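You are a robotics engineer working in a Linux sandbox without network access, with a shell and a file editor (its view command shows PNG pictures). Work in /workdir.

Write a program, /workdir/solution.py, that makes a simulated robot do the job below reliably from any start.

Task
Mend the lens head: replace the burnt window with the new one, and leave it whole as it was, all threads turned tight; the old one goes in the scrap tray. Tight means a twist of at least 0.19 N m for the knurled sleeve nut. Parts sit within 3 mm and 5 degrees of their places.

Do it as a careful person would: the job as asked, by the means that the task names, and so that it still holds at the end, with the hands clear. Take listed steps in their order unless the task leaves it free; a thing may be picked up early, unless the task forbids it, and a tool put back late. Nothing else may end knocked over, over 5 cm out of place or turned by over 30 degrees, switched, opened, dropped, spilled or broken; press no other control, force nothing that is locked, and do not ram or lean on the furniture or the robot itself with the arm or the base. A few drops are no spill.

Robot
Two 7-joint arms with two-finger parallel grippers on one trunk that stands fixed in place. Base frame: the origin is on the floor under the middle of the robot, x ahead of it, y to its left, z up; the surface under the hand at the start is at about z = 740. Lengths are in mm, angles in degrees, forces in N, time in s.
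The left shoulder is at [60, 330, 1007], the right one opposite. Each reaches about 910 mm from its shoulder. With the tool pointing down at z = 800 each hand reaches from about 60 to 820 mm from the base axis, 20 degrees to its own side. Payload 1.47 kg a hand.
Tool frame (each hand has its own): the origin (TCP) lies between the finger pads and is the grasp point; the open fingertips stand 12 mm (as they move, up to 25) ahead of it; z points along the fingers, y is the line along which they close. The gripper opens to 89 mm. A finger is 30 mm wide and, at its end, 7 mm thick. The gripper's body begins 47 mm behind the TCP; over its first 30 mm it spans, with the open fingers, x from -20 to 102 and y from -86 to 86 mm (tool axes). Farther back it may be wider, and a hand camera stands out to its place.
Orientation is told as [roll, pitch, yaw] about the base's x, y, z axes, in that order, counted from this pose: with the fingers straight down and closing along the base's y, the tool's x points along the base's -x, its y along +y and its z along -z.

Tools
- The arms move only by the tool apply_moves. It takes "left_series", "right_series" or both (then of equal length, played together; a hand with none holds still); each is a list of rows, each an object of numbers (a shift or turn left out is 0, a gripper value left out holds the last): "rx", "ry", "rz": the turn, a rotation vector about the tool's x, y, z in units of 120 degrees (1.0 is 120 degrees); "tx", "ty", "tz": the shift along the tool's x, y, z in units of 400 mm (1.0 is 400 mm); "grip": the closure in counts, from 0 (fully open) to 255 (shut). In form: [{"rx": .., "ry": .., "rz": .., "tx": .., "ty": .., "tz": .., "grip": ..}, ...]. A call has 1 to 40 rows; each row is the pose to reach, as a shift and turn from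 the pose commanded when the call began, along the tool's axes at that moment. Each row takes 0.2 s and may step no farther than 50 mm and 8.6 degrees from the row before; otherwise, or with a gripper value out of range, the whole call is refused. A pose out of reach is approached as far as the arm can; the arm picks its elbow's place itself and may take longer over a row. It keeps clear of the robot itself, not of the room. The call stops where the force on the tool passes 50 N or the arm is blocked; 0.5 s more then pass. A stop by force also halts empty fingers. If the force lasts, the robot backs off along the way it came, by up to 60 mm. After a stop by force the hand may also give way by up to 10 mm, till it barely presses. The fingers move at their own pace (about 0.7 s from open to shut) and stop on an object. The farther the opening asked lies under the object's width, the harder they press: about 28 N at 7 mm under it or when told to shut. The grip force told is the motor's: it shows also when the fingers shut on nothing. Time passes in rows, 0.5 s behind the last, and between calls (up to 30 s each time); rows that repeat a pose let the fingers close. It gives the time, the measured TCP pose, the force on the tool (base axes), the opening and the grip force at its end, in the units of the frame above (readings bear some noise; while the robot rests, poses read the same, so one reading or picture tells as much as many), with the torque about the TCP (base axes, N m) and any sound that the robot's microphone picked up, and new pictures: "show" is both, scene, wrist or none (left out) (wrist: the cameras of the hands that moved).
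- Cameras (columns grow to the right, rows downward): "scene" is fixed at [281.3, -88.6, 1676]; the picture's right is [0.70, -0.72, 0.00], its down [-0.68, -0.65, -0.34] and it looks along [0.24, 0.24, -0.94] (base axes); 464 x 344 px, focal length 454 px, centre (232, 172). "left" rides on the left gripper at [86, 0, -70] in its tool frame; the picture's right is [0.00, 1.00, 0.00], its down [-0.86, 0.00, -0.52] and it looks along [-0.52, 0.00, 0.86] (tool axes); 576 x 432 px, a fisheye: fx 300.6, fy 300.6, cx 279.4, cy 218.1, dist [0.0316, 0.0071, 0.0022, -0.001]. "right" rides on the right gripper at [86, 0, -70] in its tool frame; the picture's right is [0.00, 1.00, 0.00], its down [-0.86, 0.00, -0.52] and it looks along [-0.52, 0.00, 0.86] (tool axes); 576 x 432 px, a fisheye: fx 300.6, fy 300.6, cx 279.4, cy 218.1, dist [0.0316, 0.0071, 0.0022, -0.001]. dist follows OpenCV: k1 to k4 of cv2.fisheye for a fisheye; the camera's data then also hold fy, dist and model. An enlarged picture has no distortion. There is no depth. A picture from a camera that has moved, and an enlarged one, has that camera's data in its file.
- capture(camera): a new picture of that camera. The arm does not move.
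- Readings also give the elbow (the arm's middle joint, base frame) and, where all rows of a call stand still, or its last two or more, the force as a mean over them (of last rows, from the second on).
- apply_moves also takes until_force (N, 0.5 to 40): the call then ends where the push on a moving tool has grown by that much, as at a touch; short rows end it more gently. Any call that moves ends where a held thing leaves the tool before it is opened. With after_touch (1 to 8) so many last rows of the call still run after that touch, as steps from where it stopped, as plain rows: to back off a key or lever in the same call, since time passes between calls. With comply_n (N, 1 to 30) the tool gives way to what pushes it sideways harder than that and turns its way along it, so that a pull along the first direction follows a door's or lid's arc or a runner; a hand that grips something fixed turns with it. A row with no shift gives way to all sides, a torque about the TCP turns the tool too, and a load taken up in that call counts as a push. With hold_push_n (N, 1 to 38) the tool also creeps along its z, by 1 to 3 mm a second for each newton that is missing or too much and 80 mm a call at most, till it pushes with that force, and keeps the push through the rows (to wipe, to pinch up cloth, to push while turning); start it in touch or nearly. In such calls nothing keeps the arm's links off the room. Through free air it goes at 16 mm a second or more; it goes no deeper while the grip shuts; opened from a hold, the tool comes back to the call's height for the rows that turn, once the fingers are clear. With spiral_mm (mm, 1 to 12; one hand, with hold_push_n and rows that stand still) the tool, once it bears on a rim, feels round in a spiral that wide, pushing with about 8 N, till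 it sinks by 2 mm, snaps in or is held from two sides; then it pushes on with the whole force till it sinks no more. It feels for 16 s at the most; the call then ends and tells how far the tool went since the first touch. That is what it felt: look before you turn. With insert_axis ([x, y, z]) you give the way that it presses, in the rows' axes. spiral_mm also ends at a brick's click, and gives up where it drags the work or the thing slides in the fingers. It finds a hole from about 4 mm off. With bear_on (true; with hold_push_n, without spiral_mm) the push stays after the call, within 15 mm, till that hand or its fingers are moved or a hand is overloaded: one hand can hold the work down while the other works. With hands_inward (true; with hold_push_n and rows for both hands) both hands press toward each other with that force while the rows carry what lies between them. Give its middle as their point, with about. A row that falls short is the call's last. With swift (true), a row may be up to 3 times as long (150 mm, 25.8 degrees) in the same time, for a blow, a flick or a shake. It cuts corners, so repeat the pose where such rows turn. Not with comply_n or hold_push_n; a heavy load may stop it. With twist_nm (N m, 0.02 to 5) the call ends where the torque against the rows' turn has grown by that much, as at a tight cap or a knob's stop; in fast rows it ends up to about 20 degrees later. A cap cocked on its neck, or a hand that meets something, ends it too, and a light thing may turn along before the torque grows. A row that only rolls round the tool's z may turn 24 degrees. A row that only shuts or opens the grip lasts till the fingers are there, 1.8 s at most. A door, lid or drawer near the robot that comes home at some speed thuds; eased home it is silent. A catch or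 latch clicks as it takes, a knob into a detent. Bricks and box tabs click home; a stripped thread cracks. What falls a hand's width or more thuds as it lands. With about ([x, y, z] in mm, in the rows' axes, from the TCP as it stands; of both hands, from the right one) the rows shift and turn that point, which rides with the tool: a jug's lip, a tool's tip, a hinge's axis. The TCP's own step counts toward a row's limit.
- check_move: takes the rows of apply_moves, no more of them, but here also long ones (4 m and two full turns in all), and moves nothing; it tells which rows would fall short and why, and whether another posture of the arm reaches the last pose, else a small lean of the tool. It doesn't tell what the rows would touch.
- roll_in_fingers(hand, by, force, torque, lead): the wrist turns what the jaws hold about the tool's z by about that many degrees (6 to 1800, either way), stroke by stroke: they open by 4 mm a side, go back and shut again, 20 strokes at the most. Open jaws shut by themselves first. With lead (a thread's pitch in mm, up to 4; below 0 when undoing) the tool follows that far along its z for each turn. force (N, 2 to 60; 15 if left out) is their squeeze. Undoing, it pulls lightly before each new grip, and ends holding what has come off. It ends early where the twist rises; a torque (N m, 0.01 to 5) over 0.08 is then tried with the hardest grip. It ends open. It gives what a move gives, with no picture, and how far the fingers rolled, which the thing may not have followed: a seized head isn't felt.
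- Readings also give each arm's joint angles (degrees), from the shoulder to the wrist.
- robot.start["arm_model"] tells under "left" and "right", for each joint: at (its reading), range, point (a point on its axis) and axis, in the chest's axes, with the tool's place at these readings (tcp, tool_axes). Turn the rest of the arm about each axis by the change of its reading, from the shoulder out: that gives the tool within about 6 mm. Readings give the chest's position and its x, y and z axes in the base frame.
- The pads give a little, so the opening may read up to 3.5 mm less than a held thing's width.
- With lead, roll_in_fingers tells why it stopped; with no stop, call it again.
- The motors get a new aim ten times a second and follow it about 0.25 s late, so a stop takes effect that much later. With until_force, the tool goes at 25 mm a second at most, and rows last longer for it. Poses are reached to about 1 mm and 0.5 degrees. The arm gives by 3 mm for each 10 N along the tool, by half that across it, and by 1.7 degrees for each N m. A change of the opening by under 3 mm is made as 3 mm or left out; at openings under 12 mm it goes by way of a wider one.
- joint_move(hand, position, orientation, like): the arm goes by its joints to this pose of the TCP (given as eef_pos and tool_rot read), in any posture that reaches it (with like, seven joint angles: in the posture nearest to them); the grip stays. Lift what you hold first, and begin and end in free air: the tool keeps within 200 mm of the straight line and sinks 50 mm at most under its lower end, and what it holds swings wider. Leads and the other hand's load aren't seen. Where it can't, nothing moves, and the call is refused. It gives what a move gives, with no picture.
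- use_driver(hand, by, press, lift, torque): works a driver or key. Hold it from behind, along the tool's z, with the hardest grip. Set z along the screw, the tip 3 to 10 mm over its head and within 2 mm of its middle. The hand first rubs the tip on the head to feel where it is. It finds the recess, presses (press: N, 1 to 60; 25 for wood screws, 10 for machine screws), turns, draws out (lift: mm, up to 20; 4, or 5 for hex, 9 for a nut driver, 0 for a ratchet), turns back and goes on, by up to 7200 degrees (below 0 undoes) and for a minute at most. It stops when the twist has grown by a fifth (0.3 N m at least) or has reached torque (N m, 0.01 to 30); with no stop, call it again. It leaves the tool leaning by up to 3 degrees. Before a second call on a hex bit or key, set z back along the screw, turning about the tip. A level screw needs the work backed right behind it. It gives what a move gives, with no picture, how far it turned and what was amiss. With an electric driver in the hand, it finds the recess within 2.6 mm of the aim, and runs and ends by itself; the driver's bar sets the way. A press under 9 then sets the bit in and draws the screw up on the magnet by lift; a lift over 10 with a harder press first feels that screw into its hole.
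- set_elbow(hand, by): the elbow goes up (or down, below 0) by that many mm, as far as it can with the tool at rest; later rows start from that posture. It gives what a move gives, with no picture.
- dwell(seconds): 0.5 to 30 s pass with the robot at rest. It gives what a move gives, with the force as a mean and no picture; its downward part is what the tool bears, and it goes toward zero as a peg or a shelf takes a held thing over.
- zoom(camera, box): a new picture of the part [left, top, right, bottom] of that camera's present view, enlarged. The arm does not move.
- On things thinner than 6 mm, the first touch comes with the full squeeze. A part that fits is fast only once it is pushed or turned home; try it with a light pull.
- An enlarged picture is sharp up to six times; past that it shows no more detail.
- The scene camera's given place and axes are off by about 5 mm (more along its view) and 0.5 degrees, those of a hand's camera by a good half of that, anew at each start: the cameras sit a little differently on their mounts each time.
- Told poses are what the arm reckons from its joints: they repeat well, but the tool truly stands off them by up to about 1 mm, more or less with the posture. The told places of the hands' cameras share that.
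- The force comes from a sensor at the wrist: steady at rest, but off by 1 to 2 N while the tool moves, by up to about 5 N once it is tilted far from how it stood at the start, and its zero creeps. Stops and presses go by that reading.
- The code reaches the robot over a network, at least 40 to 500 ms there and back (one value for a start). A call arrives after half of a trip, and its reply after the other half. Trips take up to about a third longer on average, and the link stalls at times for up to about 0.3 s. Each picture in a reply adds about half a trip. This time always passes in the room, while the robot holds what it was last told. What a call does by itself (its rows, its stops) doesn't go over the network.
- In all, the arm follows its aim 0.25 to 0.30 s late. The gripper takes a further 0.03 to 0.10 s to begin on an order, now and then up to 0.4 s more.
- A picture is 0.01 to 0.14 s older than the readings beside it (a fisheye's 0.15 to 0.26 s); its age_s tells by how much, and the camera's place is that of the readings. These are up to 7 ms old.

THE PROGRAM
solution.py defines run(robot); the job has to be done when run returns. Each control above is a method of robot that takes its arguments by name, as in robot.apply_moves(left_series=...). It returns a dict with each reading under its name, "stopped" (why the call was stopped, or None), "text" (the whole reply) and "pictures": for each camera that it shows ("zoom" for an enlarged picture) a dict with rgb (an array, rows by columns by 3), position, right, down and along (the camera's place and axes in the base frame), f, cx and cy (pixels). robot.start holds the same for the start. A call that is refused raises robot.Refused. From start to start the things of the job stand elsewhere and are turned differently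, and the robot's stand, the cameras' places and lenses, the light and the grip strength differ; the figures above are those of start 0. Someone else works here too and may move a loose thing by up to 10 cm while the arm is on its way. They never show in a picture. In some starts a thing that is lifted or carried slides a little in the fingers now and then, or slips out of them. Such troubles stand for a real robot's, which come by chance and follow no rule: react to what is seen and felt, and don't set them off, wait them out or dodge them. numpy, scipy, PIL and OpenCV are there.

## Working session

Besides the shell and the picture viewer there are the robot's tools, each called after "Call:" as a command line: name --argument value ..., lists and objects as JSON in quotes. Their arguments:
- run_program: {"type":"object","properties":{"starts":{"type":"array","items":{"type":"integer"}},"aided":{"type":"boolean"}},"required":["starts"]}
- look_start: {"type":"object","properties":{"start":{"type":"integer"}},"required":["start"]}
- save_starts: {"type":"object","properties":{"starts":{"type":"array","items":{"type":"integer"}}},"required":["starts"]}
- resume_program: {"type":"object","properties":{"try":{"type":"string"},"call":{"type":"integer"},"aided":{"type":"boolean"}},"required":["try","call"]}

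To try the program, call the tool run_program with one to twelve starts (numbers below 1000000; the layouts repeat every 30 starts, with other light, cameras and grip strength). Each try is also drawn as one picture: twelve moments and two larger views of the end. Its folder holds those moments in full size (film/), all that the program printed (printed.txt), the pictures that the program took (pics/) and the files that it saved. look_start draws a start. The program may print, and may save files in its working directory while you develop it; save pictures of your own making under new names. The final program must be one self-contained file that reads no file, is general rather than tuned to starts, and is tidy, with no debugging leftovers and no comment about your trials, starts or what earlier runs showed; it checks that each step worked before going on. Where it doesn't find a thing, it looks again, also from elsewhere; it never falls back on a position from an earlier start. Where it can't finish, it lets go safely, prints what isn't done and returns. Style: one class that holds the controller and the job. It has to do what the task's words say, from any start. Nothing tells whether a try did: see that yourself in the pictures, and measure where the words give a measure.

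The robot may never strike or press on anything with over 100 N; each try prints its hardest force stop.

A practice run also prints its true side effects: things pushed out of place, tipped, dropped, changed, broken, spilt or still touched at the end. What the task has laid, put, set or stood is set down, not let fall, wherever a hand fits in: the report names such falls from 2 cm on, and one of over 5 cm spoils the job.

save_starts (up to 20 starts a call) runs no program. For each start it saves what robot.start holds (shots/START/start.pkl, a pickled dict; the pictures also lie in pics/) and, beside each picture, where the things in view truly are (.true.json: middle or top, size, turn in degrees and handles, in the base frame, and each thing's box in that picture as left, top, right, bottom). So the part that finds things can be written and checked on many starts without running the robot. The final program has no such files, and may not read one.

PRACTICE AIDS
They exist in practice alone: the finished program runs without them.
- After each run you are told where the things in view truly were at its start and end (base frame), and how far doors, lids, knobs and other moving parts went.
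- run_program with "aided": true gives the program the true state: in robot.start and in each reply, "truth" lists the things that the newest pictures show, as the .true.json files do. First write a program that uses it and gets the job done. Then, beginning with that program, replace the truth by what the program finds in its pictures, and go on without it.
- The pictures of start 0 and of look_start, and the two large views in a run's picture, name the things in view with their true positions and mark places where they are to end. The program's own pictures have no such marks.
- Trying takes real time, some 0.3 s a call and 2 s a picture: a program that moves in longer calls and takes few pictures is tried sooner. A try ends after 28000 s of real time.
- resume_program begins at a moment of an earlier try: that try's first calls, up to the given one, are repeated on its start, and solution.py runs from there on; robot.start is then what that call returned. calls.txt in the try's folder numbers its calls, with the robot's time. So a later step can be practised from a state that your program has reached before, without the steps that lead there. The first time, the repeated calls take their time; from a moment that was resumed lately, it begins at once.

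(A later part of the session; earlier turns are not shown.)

```bash
cd /workdir/runs; for s in 10 11 12 13 14 15 16 17 18 19 60 61; do echo == $s $(grep -m1 '^ *mount' 015_start$s/log.txt | sed 's/.*true//'); awk '/DROP|left the tool/ && !/PRINT/ {d=1; sub(/^ */,""); if ($0 ~ /^#/) {print "REAL " substr($0,1,48) " ... " substr($0,length($0)-60)} else print substr($0,1,70)} d&&/^ *stack/ {n++; if(n%2==0){d=0; gsub(/ err [^>]*truetilt/," tt"); sub(/^ */,""); print "     " substr($0,1,330)}}' 015_start$s/log.txt | sed "s/'body', 'neck'//; s/ hd [-0-9]*//g; s/ \+/ /g; s/head \[[^]]*\]//; s/askew None//; s/plate.*//" ; done
```

```text
== 10 [517.0, 80.0, 791.0]
DROP <nut [516.2 80.6 900.4] tilt 0.6 m 0.00> 4 7
 stack (, 'burnt', 'ring', 'nozzle')   loose (<new [491.7 -86.6 752.3] tilt 0.3 m 0.94 tt 0>, <nut [420.9 41.4 753.3] tilt 0.3 m 0.81 tt 0>) 
REAL #105 185.8 l 13 [519.4, 206.4, 875.9] [-0.1, 0. ... tool; the commanded pose is now the '] burnt [538 179 761] t0
 stack ()   loose (<nut [421.3 36.3 752.2] tilt 5.5 m 0.94 tt 0>, <ring+nozzle [406.3 -51.4 752.4] tilt 0.3 m 0.92 tt 0>, <new [491.9 -86.9 752.4] tilt 0.3 m 0.94 tt 0>, <burnt [535.5 178.7 751.3] tilt 0.1 m 0.94 tt 0>) 
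DROP <nut [515.2 79.3 891. ] tilt 0.7 m 0.00> 15 18
 stack (, 'new', 'ring', 'nozzle', 'nut')   loose (<burnt [526.5 323.4 755.8] tilt 0.4 m 0.92 tt 0>) 
== 11 [517.0, -70.0, 791.0]
DROP <nut [407.6 -68.5 899.6] tilt 0.2 m 0.00> 2 5
 stack (, 'burnt', 'ring', 'nozzle')   loose (<new [ 486. -204.9 750.7] tilt 0.2 m 0.93 tt 0>, <nut [408.8 -66.6 752.3] tilt 0.4 m 0.95 tt 0>) 
DROP <ring+nozzle [515. -70.4 860.6] tilt 0.3 m 0.00> 1 4
 stack (, 'burnt')   loose (<nut [408.9 -67.1 752.9] tilt 0.3 m 0.95 tt 0>, <new [ 486. -205.2 750.8] tilt 0.1 m 0.93 tt 0>, <nozzle [ 405.3 -122. 774. ] tilt 116.5 m 0.83 tt 117>, <ring [ 379. -263. 768.8] tilt 179.9 m 0.95 tt 180>) 
REAL #132 191.6 r 4 [485.7, -205.5, 790.0] [-0.2, -0 ... he held thing left the tool; the commanded pose is now the'] 
 stack ()   loose (<burnt [527.6 174. 755.9] tilt 0.2 m 0.93 tt 0>, <nut [408.3 -67.2 752.2] tilt 0.7 m 0.86 tt 0>, <nozzle [ 405. -121.6 773.9] tilt 116.5 m 0.83 tt 117>, <ring [ 378.7 -263.1 768.1] tilt 179.8 m 0.95 tt 180>, <new [ 486.2 -206.4 750.
DROP <ring [ 373. -255.1 873.7] tilt 155.0 m 0.00> 4 7
 stack (, 'new')   loose (<burnt [527.6 174. 755.9] tilt 0.2 m 0.93 tt 0>, <nut [408.6 -67.3 752.8] tilt 0.2 m 0.94 tt 0>, <nozzle [ 405.2 -121.9 774.1] tilt 116.5 m 0.81 tt 117>, <ring [ 436.8 -192.9 751. ] tilt 0.3 m 0.96 tt 0>) 
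== 12 [567.0, -20.0, 791.0]
REAL #55 91.1 r 7 [452.5, -50.1, 827.5] [-0.1, -0.3, ... he tool; the commanded pose is now the'] nut [452 -50 777] t0
 stack (, 'burnt', 'ring', 'nozzle')   loose (<new [ 506.9 -261.5 750.3] tilt 0.5 m 0.92 tt 0>, <nut [454.6 -48.6 752.7] tilt 0.4 m 0.81 tt 0>) 
REAL #77 118.1 r 8 [496.1, -127.9, 887.7] [0.4, 0.1, ... he'] ring [ 491 -116 774] t116; nozzle [ 479 -131 766] t116
 stack (, 'burnt')   loose (<nut [453.9 -48.4 752.8] tilt 0.5 m 0.82 tt 0>, <new [ 506.9 -261.3 751.1] tilt 0.5 m 0.92 tt 0>, <ring [ 498.2 -108.9 777.9] tilt 115.7 m 0.90 tt 116>, <ring+nozzle [ 499.5 -109.1 782.5] tilt 115.8 m 0.92 tt 116>) 
DROP <burnt [579. 223.2 788.6] tilt 0.1 m 0.00> 2 5
 stack ()   loose (<nut [454.2 -48.3 752.3] tilt 0.3 m 0.81 tt 0>, <ring [ 498.5 -108.5 777.8] tilt 115.8 m 0.91 tt 116>, <new [ 507.3 -261.1 750.4] tilt 0.4 m 0.91 tt 0>, <burnt [582. 223.8 756.7] tilt 0.5 m 0.93 tt 0>, <ring+nozzle [ 499.6 -108.8 7
DROP <ring [447.2 51.8 817.9] tilt 51.1 m 0.00> 3 6
 stack (, 'new')   loose (<burnt [582. 223.8 756.7] tilt 0.5 m 0.93 tt 0>, <nut [447.9 -60. 753.2] tilt 15.5 m 0.92 tt 0>, <ring [464.1 44. 775.8] tilt 116.4 m 0.73 tt 116>, <ring+nozzle [464. 42.2 780.4] tilt 115.7 m 0.91 tt 116>) 
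== 13 [517.0, -20.0, 791.0]
DROP <nut [407.7 -14.7 786.1] tilt 0.4 m 0.00> 4 7
 stack (, 'burnt', 'ring', 'nozzle')   loose (<new [ 434.9 -157.6 751.1] tilt 0.3 m 0.94 tt 0>, <nut [407.7 -18.3 752.2] tilt 0.3 m 0.94 tt 0>) 
DROP <ring+nozzle [515.4 -16.9 861.9] tilt 0.2 m 0.00> 6 8
 stack (, 'burnt')   loose (<nut [407.4 -18.4 752.7] tilt 0.2 m 0.95 tt 0>, <new [ 434.8 -157.7 751.4] tilt 0.3 m 0.94 tt 0>, <ring+nozzle [419.5 64.2 751.2] tilt 0.2 m 0.96 tt 0>) 
DROP <nut [516.3 -18.8 889.9] tilt 0.3 m 0.00> 28 31
 stack (, 'new', 'ring', 'nozzle', 'nut')   loose (<burnt [520.2 226.4 756.1] tilt 0.2 m 0.89 tt 0>) 
== 14 [467.0, -120.0, 791.0]
DROP <burnt [ 466.7 -119.3 824.7] tilt 0.4 m 0.00> 0 3
 stack (, 'burnt')   loose (<nut [ 354.5 -112.4 752.9] tilt 0.3 m 0.92 tt 0>, <ring+nozzle [ 354.9 -203.3 751.4] tilt 0.2 m 0.86 tt 0>, <new [ 411.6 -378.8 750.4] tilt 0.2 m 0.87 tt 0>) 
DROP <ring+nozzle [ 466.2 -118.9 847.6] tilt 0.3 m 0.00> 3 6
 stack (, 'new', 'ring', 'nozzle')   loose (<burnt [476.9 125. 755.4] tilt 0.3 m 0.91 tt 0>, <nut [ 354.4 -112.6 752.7] tilt 0.2 m 0.95 tt 0>) 
DROP <nut [ 466.1 -118. 889.1] tilt 0.3 m 0.00> 25 28
 stack (, 'new', 'ring', 'nozzle', 'nut')   loose (<burnt [476.9 125. 755.4] tilt 0.3 m 0.91 tt 0>) 
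== 15 [517.0, -20.0, 791.0]
DROP <nut [517.5 -20.8 900.5] tilt 0.0 m 0.00> 2 5
 stack (, 'burnt', 'ring', 'nozzle')   loose (<new [ 493. -225.2 751.1] tilt 0.3 m 0.93 tt 0>, <nut [397.2 -16.4 803.5] tilt 179.6 m 0.78 tt 180>) 
== 16 [517.0, -70.0, 791.0]
DROP <nut [515.9 -69. 901. ] tilt 0.1 m 0.00> 2 5
 stack (, 'burnt', 'ring', 'nozzle')   loose (<new [ 520.3 -187.9 752.2] tilt 0.1 m 0.94 tt 0>, <nut [379.7 -74.3 803.3] tilt 179.8 m 0.82 tt 180>) 
DROP <ring+nozzle [515.3 -69.3 860.6] tilt 0.1 m 0.00> 2 5
 stack (, 'burnt')   loose (<nut [379.5 -73.8 803.4] tilt 179.5 m 0.78 tt 180>, <new [ 520.4 -188.1 751.6] tilt 0.1 m 0.95 tt 0>, <ring [ 426.8 -120.7 777.5] tilt 115.8 m 0.78 tt 116>, <nozzle [ 417.5 -122.4 768.2] tilt 115.5 m 0.84 tt 116>) 
DROP <burnt [526.1 172. 831.8] tilt 0.3 m 0.00> 0 3
 stack ()   loose (<nut [379.4 -74. 803.6] tilt 179.9 m 0.74 tt 180>, <ring [ 426.9 -120.4 778.5] tilt 115.8 m 0.80 tt 116>, <new [ 520.3 -187.7 752.5] tilt 0.1 m 0.95 tt 0>, <burnt [552.9 155.2 776.8] tilt 90.2 m 0.83 tt 90>, <ring+nozzle [ 426.7 -120.
REAL #165 330.8 r 6 [520.8, -186.6, 876.0] [0.0, 0.0 ... tool; the commanded pose is now the'] new [ 518 -189 761] t0
 stack ()   loose (<burnt [552.9 155.2 776.8] tilt 90.2 m 0.83 tt 90>, <nut [379.4 -74.1 802.8] tilt 179.2 m 0.76 tt 180>, <ring [ 426.9 -120.5 777.6] tilt 115.9 m 0.79 tt 116>, <new [ 516.8 -189.5 751.6] tilt 0.1 m 0.95 tt 0>, <ring+nozzle [ 426.6 -1
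== 17 [467.0, 80.0, 791.0]
DROP <ring+nozzle [465.3 82.5 859.8] tilt 0.2 m 0.00> 4 7
 stack (, 'burnt')   loose (<nut [349.3 37.2 753.9] tilt 14.3 m 0.90 tt 0>, <new [ 450. -153.8 751.5] tilt 0.1 m 0.89 tt 0>, <nozzle [401.3 -13.9 763.1] tilt 34.1 m 0.85 tt 34>, <ring [405.1 -31.5 751.3] tilt 0.2 m 0.94 tt 0>) 
DROP <burnt [466.7 80.1 847.2] tilt 0.1 m 0.00> 3 6
 stack ()   loose (<nut [354.7 48.8 753.7] tilt 0.6 m 0.86 tt 0>, <nozzle [401.4 -14. 763. ] tilt 34.1 m 0.84 tt 34>, <ring [405.5 -31.6 750.8] tilt 0.2 m 0.96 tt 0>, <new [ 450.3 -153.4 752.1] tilt 0.1 m 0.90 tt 0>, <burnt [480.7 186.9 772.2] tilt 179
DROP <burnt [481.6 186.5 863.7] tilt 179.8 m 0.00> 9 12
 stack ()   loose (<nut [353.6 49. 753.1] tilt 0.1 m 0.80 tt 0>, <nozzle [400.9 -14. 763. ] tilt 34.0 m 0.92 tt 34>, <ring [405. -31.1 751.8] tilt 0.1 m 0.92 tt 0>, <new [ 450. -153. 752.3] tilt 0.2 m 0.89 tt 0>, <burnt [294.9 -98.1 762.3] tilt 90
== 18 [417.0, 30.0, 791.0]
DROP <nut [309.8 30.1 900.7] tilt 0.2 m 0.00> 5 7
 stack (, 'burnt', 'ring', 'nozzle')   loose (<new [ 398.2 -198.2 752.3] tilt 0.1 m 0.87 tt 0>, <nut [304.5 52.1 752.9] tilt 0.1 m 0.94 tt 0>) 
DROP <nut [303.9 51.5 900.4] tilt 0.2 m 0.00> 5 7
 stack (, 'new', 'ring', 'nozzle') askew ('nut',)  loose (<burnt [426.6 273.8 755.9] tilt 0.3 m 0.93 tt 0>, <nut [412.9 24.8 850.7] tilt 26.9 m 0.77 tt 26>) 
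== 19 [417.0, -70.0, 791.0]
DROP <nut [416.3 -71.4 898.5] tilt 0.1 m 0.00> 2 5
 stack (, 'burnt', 'ring', 'nozzle')   loose (<new [ 419.1 -368.4 750.7] tilt 0.3 m 0.82 tt 0>) 
DROP <ring+nozzle [299.9 -68.9 859.3] tilt 0.3 m 0.00> 1 4
 stack (, 'new')   loose (<burnt [429.9 174.7 754.6] tilt 0.0 m 0.92 tt 0>, <nut [366.9 -77.4 780.6] tilt 97.5 m 0.61 tt 90>, <ring+nozzle [327.5 -69.7 749.3] tilt 0.3 m 0.88 tt 0>) 
== 60 [517.0, 30.0, 791.0]
DROP <nut [515. 31.5 822.2] tilt 0.0 m 0.00> 2 4
 stack (, 'burnt', 'ring', 'nozzle', 'nut')   loose (<new [ 571.8 -101.9 751.8] tilt 0.1 m 0.92 tt 0>) 
DROP <nut [519.2 35.2 903.7] tilt 0.8 m 0.00> 0 3
 stack (, 'burnt', 'ring', 'nozzle', 'nut')   loose (<new [ 572. -102.2 751.4] tilt 0.1 m 0.91 tt 0>) 
DROP <ring+nozzle [501.1 40.9 859.5] tilt 0.1 m 0.00> 5 8
 stack (, 'burnt')   loose (<nut [399.8 66.3 752.6] tilt 0.2 m 0.95 tt 0>, <new [ 571.8 -102.3 751.4] tilt 0.1 m 0.91 tt 0>, <ring+nozzle [420.5 -39.2 751.1] tilt 0.4 m 0.83 tt 0>) 
== 61 [467.0, 30.0, 791.0]
DROP <new [ 482.2 -237.1 848.4] tilt 0.5 m 0.00> 8 11
 stack ()   loose (<burnt [477.8 273.1 756.4] tilt 0.1 m 0.92 tt 0>, <nut [352.8 30.9 753.9] tilt 0.2 m 0.90 tt 0>, <ring+nozzle [362.1 -68.2 752.3] tilt 0.3 m 0.84 tt 0>, <new [470.3 -63.3 751.8] tilt 0.3 m 0.89 tt 0>) 
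DROP <ring+nozzle [466.6 28.5 848.9] tilt 0.5 m 0.00> 0 3
 stack (, 'new', 'ring', 'nozzle')   loose (<burnt [477.8 273.1 756.4] tilt 0.1 m 0.92 tt 0>, <nut [353.2 30.9 754.3] tilt 0.1 m 0.93 tt 0>) 
```

```bash
cd /workdir/runs; sed -n '1,40p' 015_start60/log.txt | cut -c1-210; echo ...; grep -n -E 'head \[[0-9]+ +[0-9]+ +[0-9]+\] t|PRINT|DROP' 015_start60/log.txt | cut -c1-260
```

```text
> empty_hand ()
> retire (left)
  #1 1.2 l 3  [357.2, 161.3, 1101.8] [0.1, 0.0, 50.2] F [0.0, 0.0, -0.1] Tz 0.0 gap 88.8 J7 -92.7 el 1291  
  #2 3.4 l 7  [330.3, 379.7, 1061.0] [0.0, 0.0, 49.9] F [-0.2, -0.1, 0.1] Tz 0.0 gap 88.8 J7 -112.7 el 1227  
> take_stock ()
  > find_head ()
    #3 4.8 r 4  [440.6, -39.8, 1041.3] [-0.2, 0.0, -15.0] F [-0.3, 0.0, 0.0] Tz 0.0 gap 88.8 J7 -127.6 el 1300  
    < sweep (view1, (body, neck, burnt, ring, nozzle ..)) = ([513  36 752], [474  24 752], [ 582 -261  752]) cpu 0.4
    recognise view2 <body+neck+burnt+ring+nozzle+nut [510.9  36.2 753.3] tilt 0.0 hd -152 m 0.91 err [-6.1  6.2  1.3] truetilt 0> colour True least 0.42
  > calibrate (right)
    #6 7.9 r 5  [510.3, 36.4, 939.0] [0.1, -0.1, -29.8] F [0.1, 0.1, -0.1] Tz 0.01 gap 88.8 J7 -118.2 el 1254  
    recognise view3 <body+neck+burnt+ring+nozzle+nut [511.8  38.  753.5] tilt 0.3 hd -157 m 0.87 err [-5.3  7.9  1.5] truetilt 0> colour True least 0.42
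    #8 10.1 r 5  [510.1, 36.5, 939.0] [-0.1, 0.1, -135.4] F [-0.2, 0.2, -0.2] Tz 0.01 gap 88.8 J7 -18.4 el 1246  
    recognise view4 <body+neck+burnt+ring+nozzle+nut [521.6  32.8 752.4] tilt 0.3 hd 60 m 0.88 err [4.7 2.9 0.4] truetilt 0> colour True least 0.42
    #10 12.4 r 5  [510.2, 36.5, 939.4] [-0.3, -0.1, 120.0] F [0.2, -0.1, 0.3] Tz -0.01 gap 88.8 J7 78.5 el 1227  
    recognise view5 <body+neck+burnt+ring+nozzle+nut [515.7  21.3 752.7] tilt 0.3 hd 6 m 0.89 err [-1.1 -8.7  0.7] truetilt 0> colour True least 0.42
PRINT Taking stock again: the lens head did not stand still
> empty_hand ()
  #12 14.1 r 2  [510.3, 36.1, 951.5] [-0.3, -0.1, 120.0] F [-0.2, -0.1, 0.0] Tz -0.01 gap 88.8 J7 79.0 el 1229  
  #13 15.1 r 1 g54 [510.3, 36.1, 951.5] [-0.3, -0.1, 120.0] F [0.0, 0.0, -0.3] Tz 0.0 gap 69.9 J7 79.0 el 1229  
> retire (left)
  #14 16.1 l 2  [329.8, 380.3, 1062.5] [0.0, 0.0, 49.9] F [-0.1, 0.0, 0.0] Tz 0.0 gap 88.8 J7 -112.7 el 1228  
> take_stock ()
  > find_head ()
    #15 17.1 r 2  [510.3, 36.5, 966.3] [-0.3, -0.1, 120.0] F [0.0, 0.3, 0.0] Tz 0.0 gap 69.9 J7 79.6 el 1232  
    #16 19.7 r 10  [510.7, 36.1, 965.9] [0.2, 0.0, -14.8] F [0.1, -0.2, 0.0] Tz 0.0 gap 69.9 J7 -132.5 el 1258  
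    #17 21.3 r 5  [439.2, -40.2, 1042.1] [0.2, 0.0, -15.1] F [0.3, 0.0, -0.1] Tz -0.01 gap 69.9 J7 -127.4 el 1299  
    < sweep (view6, (body, neck, burnt, ring, nozzle ..)) = ([510  36 752], [471  21 752], [543  48 752]) cpu 0.4
    recognise view7 <body+neck+burnt+ring+nozzle+nut [510.5  36.5 752.9] tilt 0.0 hd -152 m 0.91 err [-6.5  6.5  0.9] truetilt 0> colour True least 0.42
  > calibrate (right)
    #20 24.7 r 7  [510.8, 36.8, 936.9] [-0.4, -0.2, -60.0] F [-0.2, 0.0, -0.6] Tz -0.01 gap 69.9 J7 -88.6 el 1252  
    recognise view8 <body+neck+burnt+ring+nozzle+nut [515.8  38.4 753.4] tilt 0.3 hd 160 m 0.88 err [-1.3  8.4  1.4] truetilt 0> colour True least 0.42
    #22 27.0 r 5  [510.9, 37.4, 938.2] [0.1, -0.3, -165.4] F [0.1, 0.4, -0.1] Tz -0.01 gap 69.9 J7 10.5 el 1242  
    recognise view9 <body+neck+burnt+ring+nozzle+nut [522.   29.9 753.8] tilt 0.4 hd 1 m 0.87 err [ 5.2 -0.1  1.8] truetilt 0> colour True least 0.42
    #24 29.2 r 5  [510.5, 37.5, 937.7] [0.0, 0.0, 89.8] F [0.3, 0.2, -0.3] Tz -0.02 gap 69.9 J7 107.5 el 1219  
    recognise view10 <body+neck+burnt+ring+nozzle+nut [510.7  25.  752.8] tilt 0.2 hd -62 m 0.87 err [-6.3 -5.1  0.8] truetilt 0> colour True least 0.42
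    > feel_height (right)
      #26 30.8 r 2  [515.4, 30.8, 932.5] [0.1, 0.0, 90.0] F [-0.3, 0.0, 0.1] Tz -0.01 gap 69.9 J7 106.2 el 1219  
      #27 32.0 r 1 g145 [515.5, 30.8, 932.5] [0.1, 0.0, 90.0] F [0.0, 0.1, 0.0] Tz -0.01 gap 38.1 J7 106.3 el 1219  
      #28 33.9 r 5  [515.2, 31.1, 905.3] [0.1, 0.1, 90.0] F [0.2, 0.0, -0.1] Tz -0.01 gap 38.1 J7 105.4 el 1213  
...
17:PRINT Taking stock again: the lens head did not stand still
107:  #71 112.5 r 13  [517.1, 28.6, 860.7] [-0.1, -0.3, 6.0] F [1.8, -2.4, 0.0] Tz -0.32 gap 53.6 J7 -149.4 el 1243  nut [518  28 846] t0; head [518  28 791] t0
109:    DROP <nut [515.   31.5 822.2] tilt 0.0 hd -21 m 0.00> 2 4
111:PRINT Taking stock again: dropped on purpose 2
156:  #95 145.7 r 13  [516.1, 31.0, 860.5] [0.0, 0.1, 5.2] F [0.9, 2.4, 1.3] Tz -0.08 gap 53.6 J7 -144.8 el 1242  nut [517  31 846] t0; head [517  31 791] t0
164:  #101 157.6 r 13  [517.2, 28.5, 861.4] [-0.1, 0.3, 9.7] F [1.3, -2.5, 0.1] Tz -0.51 gap 53.3 J7 -149.0 el 1242  nozzle [516  28 868] t0; nut [517  28 846] t0; head [517  28 791] t0
172:  #107 169.3 r 13  [515.9, 33.4, 864.3] [0.2, 0.0, 10.4] F [1.0, 3.8, -1.1] Tz -0.49 gap 53.6 J7 -148.9 el 1242  nozzle [514  32 868] t0; nut [515  33 846] t0; head [515  33 791] t0
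180:  #113 181.1 r 13  [516.2, 32.7, 865.7] [0.0, -0.1, 11.2] F [0.6, -2.8, 0.2] Tz -0.23 gap 54.0 J7 -149.3 el 1243  nozzle [516  33 868] t0; nut [517  33 846] t0; head [517  33 791] t0
185:PRINT Taking stock again: the sleeve nut does not come off
225:  #133 208.5 r 13  [514.6, 35.9, 860.5] [0.2, 0.1, 8.7] F [1.0, 2.7, 0.1] Tz 0.02 gap 53.3 J7 -142.4 el 1238  nozzle [512  35 868] t0; nut [513  36 846] t0; head [513  36 791] t0
233:  #139 219.8 r 13  [513.7, 38.6, 862.9] [0.3, 0.0, 16.4] F [0.2, 6.0, -1.7] Tz -0.21 gap 53.6 J7 -148.7 el 1237  nozzle [508  36 868] t0; nut [508  37 846] t0; head [508  37 791] t0
249:    DROP <nut [519.2  35.2 903.7] tilt 0.8 hd -148 m 0.00> 0 3
251:PRINT Taking stock again: dropped on purpose 1
288:  #165 259.9 r 13  [505.8, 42.4, 861.4] [0.3, -0.3, 15.8] F [1.1, 5.4, 0.3] Tz -0.09 gap 53.6 J7 -143.0 el 1235  nozzle [502  40 868] t0; nut [502  41 846] t0; head [502  41 791] t0
348:    DROP <ring+nozzle [501.1  40.9 859.5] tilt 0.1 hd -2 m 0.00> 5 8
350:PRINT Taking stock again: dropped on purpose 0
490:PRINT Taking stock again: what sits on the head is not to be made out
500:PRINT Taking stock again: what sits on the head is not to be made out
666:  PRINT The lens head is mended.
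```

```bash
cd /workdir/runs; grep -n -E 'head \[[0-9]+ +[0-9]+ +[0-9]+\] t|PRINT|DROP' 015_start18/log.txt | cut -c1-260; grep -n -E 'nut \[[ 0-9-]+\] t|PRINT|DROP' 015_start19/log.txt | tail -22 | cut -c1-220;  grep -n -E 'nozzle \[[ 0-9-]+\] t|PRINT|DROP' 015_start17/log.txt | tail -24 | cut -c1-240
```

```text
83:    #51 84.9 r 5  [417.6, 29.9, 937.3] [0.3, 0.0, 15.5] F [-0.1, 0.2, -1.6] Tz 0.0 gap 51.9 J7 -150.3 el 1289  nozzle [418  33 870] t9; nut [417  30 914] t3; head [412  25 791] t0
86:    DROP <nut [309.8  30.1 900.7] tilt 0.2 hd 60 m 0.00> 5 7
88:PRINT Taking stock again: dropped on purpose 2
333:    DROP <nut [303.9  51.5 900.4] tilt 0.2 hd 6 m 0.00> 5 7
335:PRINT Taking stock again: dropped on purpose 1
511:  PRINT The lens head is mended.
61:  #33 50.1 r 13  [415.6, -70.1, 853.8] [0.1, 0.0, 8.6] F [-1.9, 2.3, 1.6] Tz -0.04 gap 52.0 J7 -152.6 el 1296  nut [417 -70 842] t0
69:  #41 69.1 r 13  [416.3, -70.0, 855.8] [-0.1, -0.1, 6.3] F [0.6, 2.5, -0.7] Tz -0.04 gap 52.5 J7 -150.1 el 1296  nut [417 -70 844] t0
81:  #51 91.2 r 13  [416.2, -70.4, 859.0] [0.2, -0.1, 6.5] F [-0.3, 1.5, 0.1] Tz 0.0 gap 52.0 J7 -149.9 el 1296  nut [417 -70 847] t0
83:    #52 92.7 r 4  [415.8, -71.0, 866.5] [0.1, -0.1, 6.4] F [-0.1, 0.3, -1.1] Tz 0.0 gap 52.0 J7 -149.8 el 1297  nut [417 -71 854] t0
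88:    #54 94.7 r 5  [416.4, -71.0, 937.2] [0.1, -0.1, 6.4] F [0.0, 0.1, -0.9] Tz 0.0 gap 52.0 J7 -151.2 el 1303  nut [417 -71 925] t0
89:    DROP <nut [416.3 -71.4 898.5] tilt 0.1 hd 96 m 0.00> 2 5
90:    #55 96.5 r 5  [319.4, -69.1, 936.8] [0.0, -0.3, -24.0] F [0.3, -0.2, 0.3] Tz 0.0 gap 60.8 J7 -114.5 el 1300  nut [ 87  51 767] t90
91:    truth: nut [ 85  50 766] t90
92:PRINT Taking stock again: dropped on purpose 2
473:    DROP <ring+nozzle [299.9 -68.9 859.3] tilt 0.3 hd 133 m 0.00> 1 4
475:PRINT Taking stock again: dropped on purpose 1
561:PRINT Taking stock again: no hand finds a way to take the air ring
663:PRINT Taking stock again: the air ring is not to be found
755:PRINT Taking stock again: no hand finds a way to take the air ring
857:PRINT Taking stock again: the air ring is not to be found
1100:PRINT Taking stock again: the sleeve nut is not to be found
1301:PRINT Taking stock again: the sleeve nut is not to be found
1499:PRINT Taking stock again: the sleeve nut is not to be found
1691:PRINT Taking stock again: the sleeve nut is not to be found
1697:  PRINT Not done: the head is not whole; the sleeve nut is not tightened on the new window
139:    #80 131.9 r 7  [381.3, -42.0, 888.3] [0.3, -0.2, -29.8] F [0.4, 0.1, 0.3] Tz 0.0 gap 49.2 J7 -108.2 el 1301  ring [405 -32 761] t0; nozzle [399  -5 778] t34
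140:PRINT Taking stock again: dropped on purpose 2
224:  DROP <burnt [466.7  80.1 847.2] tilt 0.1 hd -55 m 0.00> 3 6
226:PRINT Taking stock again: dropped on purpose 1
312:      DROP <burnt [481.6 186.5 863.7] tilt 179.8 hd -170 m 0.00> 9 12
315:PRINT Taking stock again: dropped on purpose 0
440:PRINT Taking stock again: the right hand finds no way to take the burnt window
598:      #264 437.5 r 1 g255 [405.6, -30.6, 779.1] [-0.1, 0.2, 110.1] F [1.3, -0.4, 0.2] Tz -0.01 gap 39.6 J7 141.7 el 1239  nozzle [398  -5 778] t36
600:      #265 439.0 r 4  [406.1, -31.1, 787.4] [-0.1, 0.2, 110.1] F [0.5, -0.5, -1.2] Tz 0.0 gap 39.6 J7 140.7 el 1244  ring [406 -32 769] t0; nozzle [398  -6 786] t36
604:    #266 440.9 r 6  [405.1, -30.5, 887.7] [-0.1, 0.2, 110.1] F [0.9, -0.5, -1.1] Tz -0.01 gap 39.6 J7 131.3 el 1276  ring [405 -32 869] t0; nozzle [397  -5 887] t36
605:    #267 443.8 r 10  [405.5, -30.2, 888.2] [0.0, -0.1, -30.1] F [0.5, -0.6, -1.0] Tz 0.01 gap 39.6 J7 -64.2 el 1135  ring [404 -30 870] t0; nozzle [428 -45 887] t35
606:    #268 446.0 r 7  [467.2, 81.0, 887.7] [-0.1, -0.1, -30.2] F [0.7, -0.9, -1.1] Tz -0.01 gap 39.6 J7 -68.6 el 1125  ring [466  81 869] t0; nozzle [489  66 887] t35
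607:    #269 447.1 r 2  [466.3, 81.1, 882.4] [0.1, -0.1, -29.8] F [0.7, -0.7, -1.3] Tz 0.0 gap 39.6 J7 -68.7 el 1124  ring [465  82 864] t0; nozzle [489  66 881] t36
613:    #273 451.1 r 2  [468.3, 80.1, 882.6] [0.1, 0.0, -29.8] F [0.7, -0.9, -0.8] Tz 0.0 gap 39.6 J7 -69.0 el 1123  ring [467  81 864] t0; nozzle [491  65 882] t36
619:    #277 455.1 r 2  [468.5, 80.1, 875.1] [0.2, 0.0, -30.3] F [0.9, -0.5, -0.9] Tz 0.0 gap 39.6 J7 -68.4 el 1122  ring [467  81 857] t0; nozzle [491  65 874] t36
620:    #278 457.1 r 7  [468.4, 80.5, 865.3] [0.1, 0.0, -30.3] F [0.4, -0.4, 0.2] Tz 0.0 gap 39.6 J7 -67.9 el 1115 ['stopped in row 7 (right hand): the force on the tool changed by as much as was asked; the '] ring [467  81 847] t0; nozzle 
623:    #279 458.3 r 1 g98 [468.5, 80.5, 865.2] [0.1, 0.0, -30.3] F [0.6, -0.7, 0.2] Tz 0.0 gap 55.2 J7 -67.9 el 1115 ['heard: thud'] nozzle [588  51 759] t3
624:    #280 459.8 r 4  [468.2, 80.4, 897.4] [0.1, 0.0, -30.3] F [0.4, -0.8, 0.0] Tz 0.0 gap 55.2 J7 -68.9 el 1128  nozzle [587  50 758] t0
648:PRINT Taking stock again: the copper nozzle is not where it was
700:PRINT Taking stock again: the fingers met something on the way to the copper nozzle
748:PRINT Taking stock again: the fingers met something on the way to the copper nozzle
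797:PRINT Taking stock again: the fingers met something on the way to the copper nozzle
845:PRINT Taking stock again: the fingers met something on the way to the copper nozzle
853:  PRINT Not done: the head is not whole; the sleeve nut is not tightened on the new window
```

```bash
cd /workdir; ls; ls dev; wc -l dev/mender.py; cat dev/build.sh; ls runs | tail -30
```

```text
dev
pics
runs
shots
solution.py
start0
aided.py
base.py
build.sh
core0.py
ed.py
hough.py
mender.py
mender_v1.py
mender_v2.py
mont.py
o2.py
off.py
old_aided_solution.py
refine.py
refine2.py
scen.py
scen2.py
show.py
t1.py
t10.py
t2.py
t3.py
t4.py
t5.py
t6.py
t7.py
t8.py
t9.py
tight.sh
vis.py
wrap.py
1307 dev/mender.py
#!/bin/bash
# build.sh [scenario file]
cd /workdir/dev; python - "$@" <<'PY'
import sys,ast
w=open('wrap.py').read()
if len(sys.argv)>1: w=w.replace('#SCENARIO',open(sys.argv[1]).read())
s=open('mender.py').read()+w; ast.parse(s); open('../solution.py','w').write(s)
PY
013_start30
013_start35
013_start37
013_start4
013_start5
013_start6
013_start8
013_start9
014_start0
014_start1
014_start2
014_start3
014_start4
014_start5
014_start6
014_start7
014_start8
014_start9
015_start10
015_start11
015_start12
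015_start13
015_start14
015_start15
015_start16
015_start17
015_start18
015_start19
015_start60
015_start61
```

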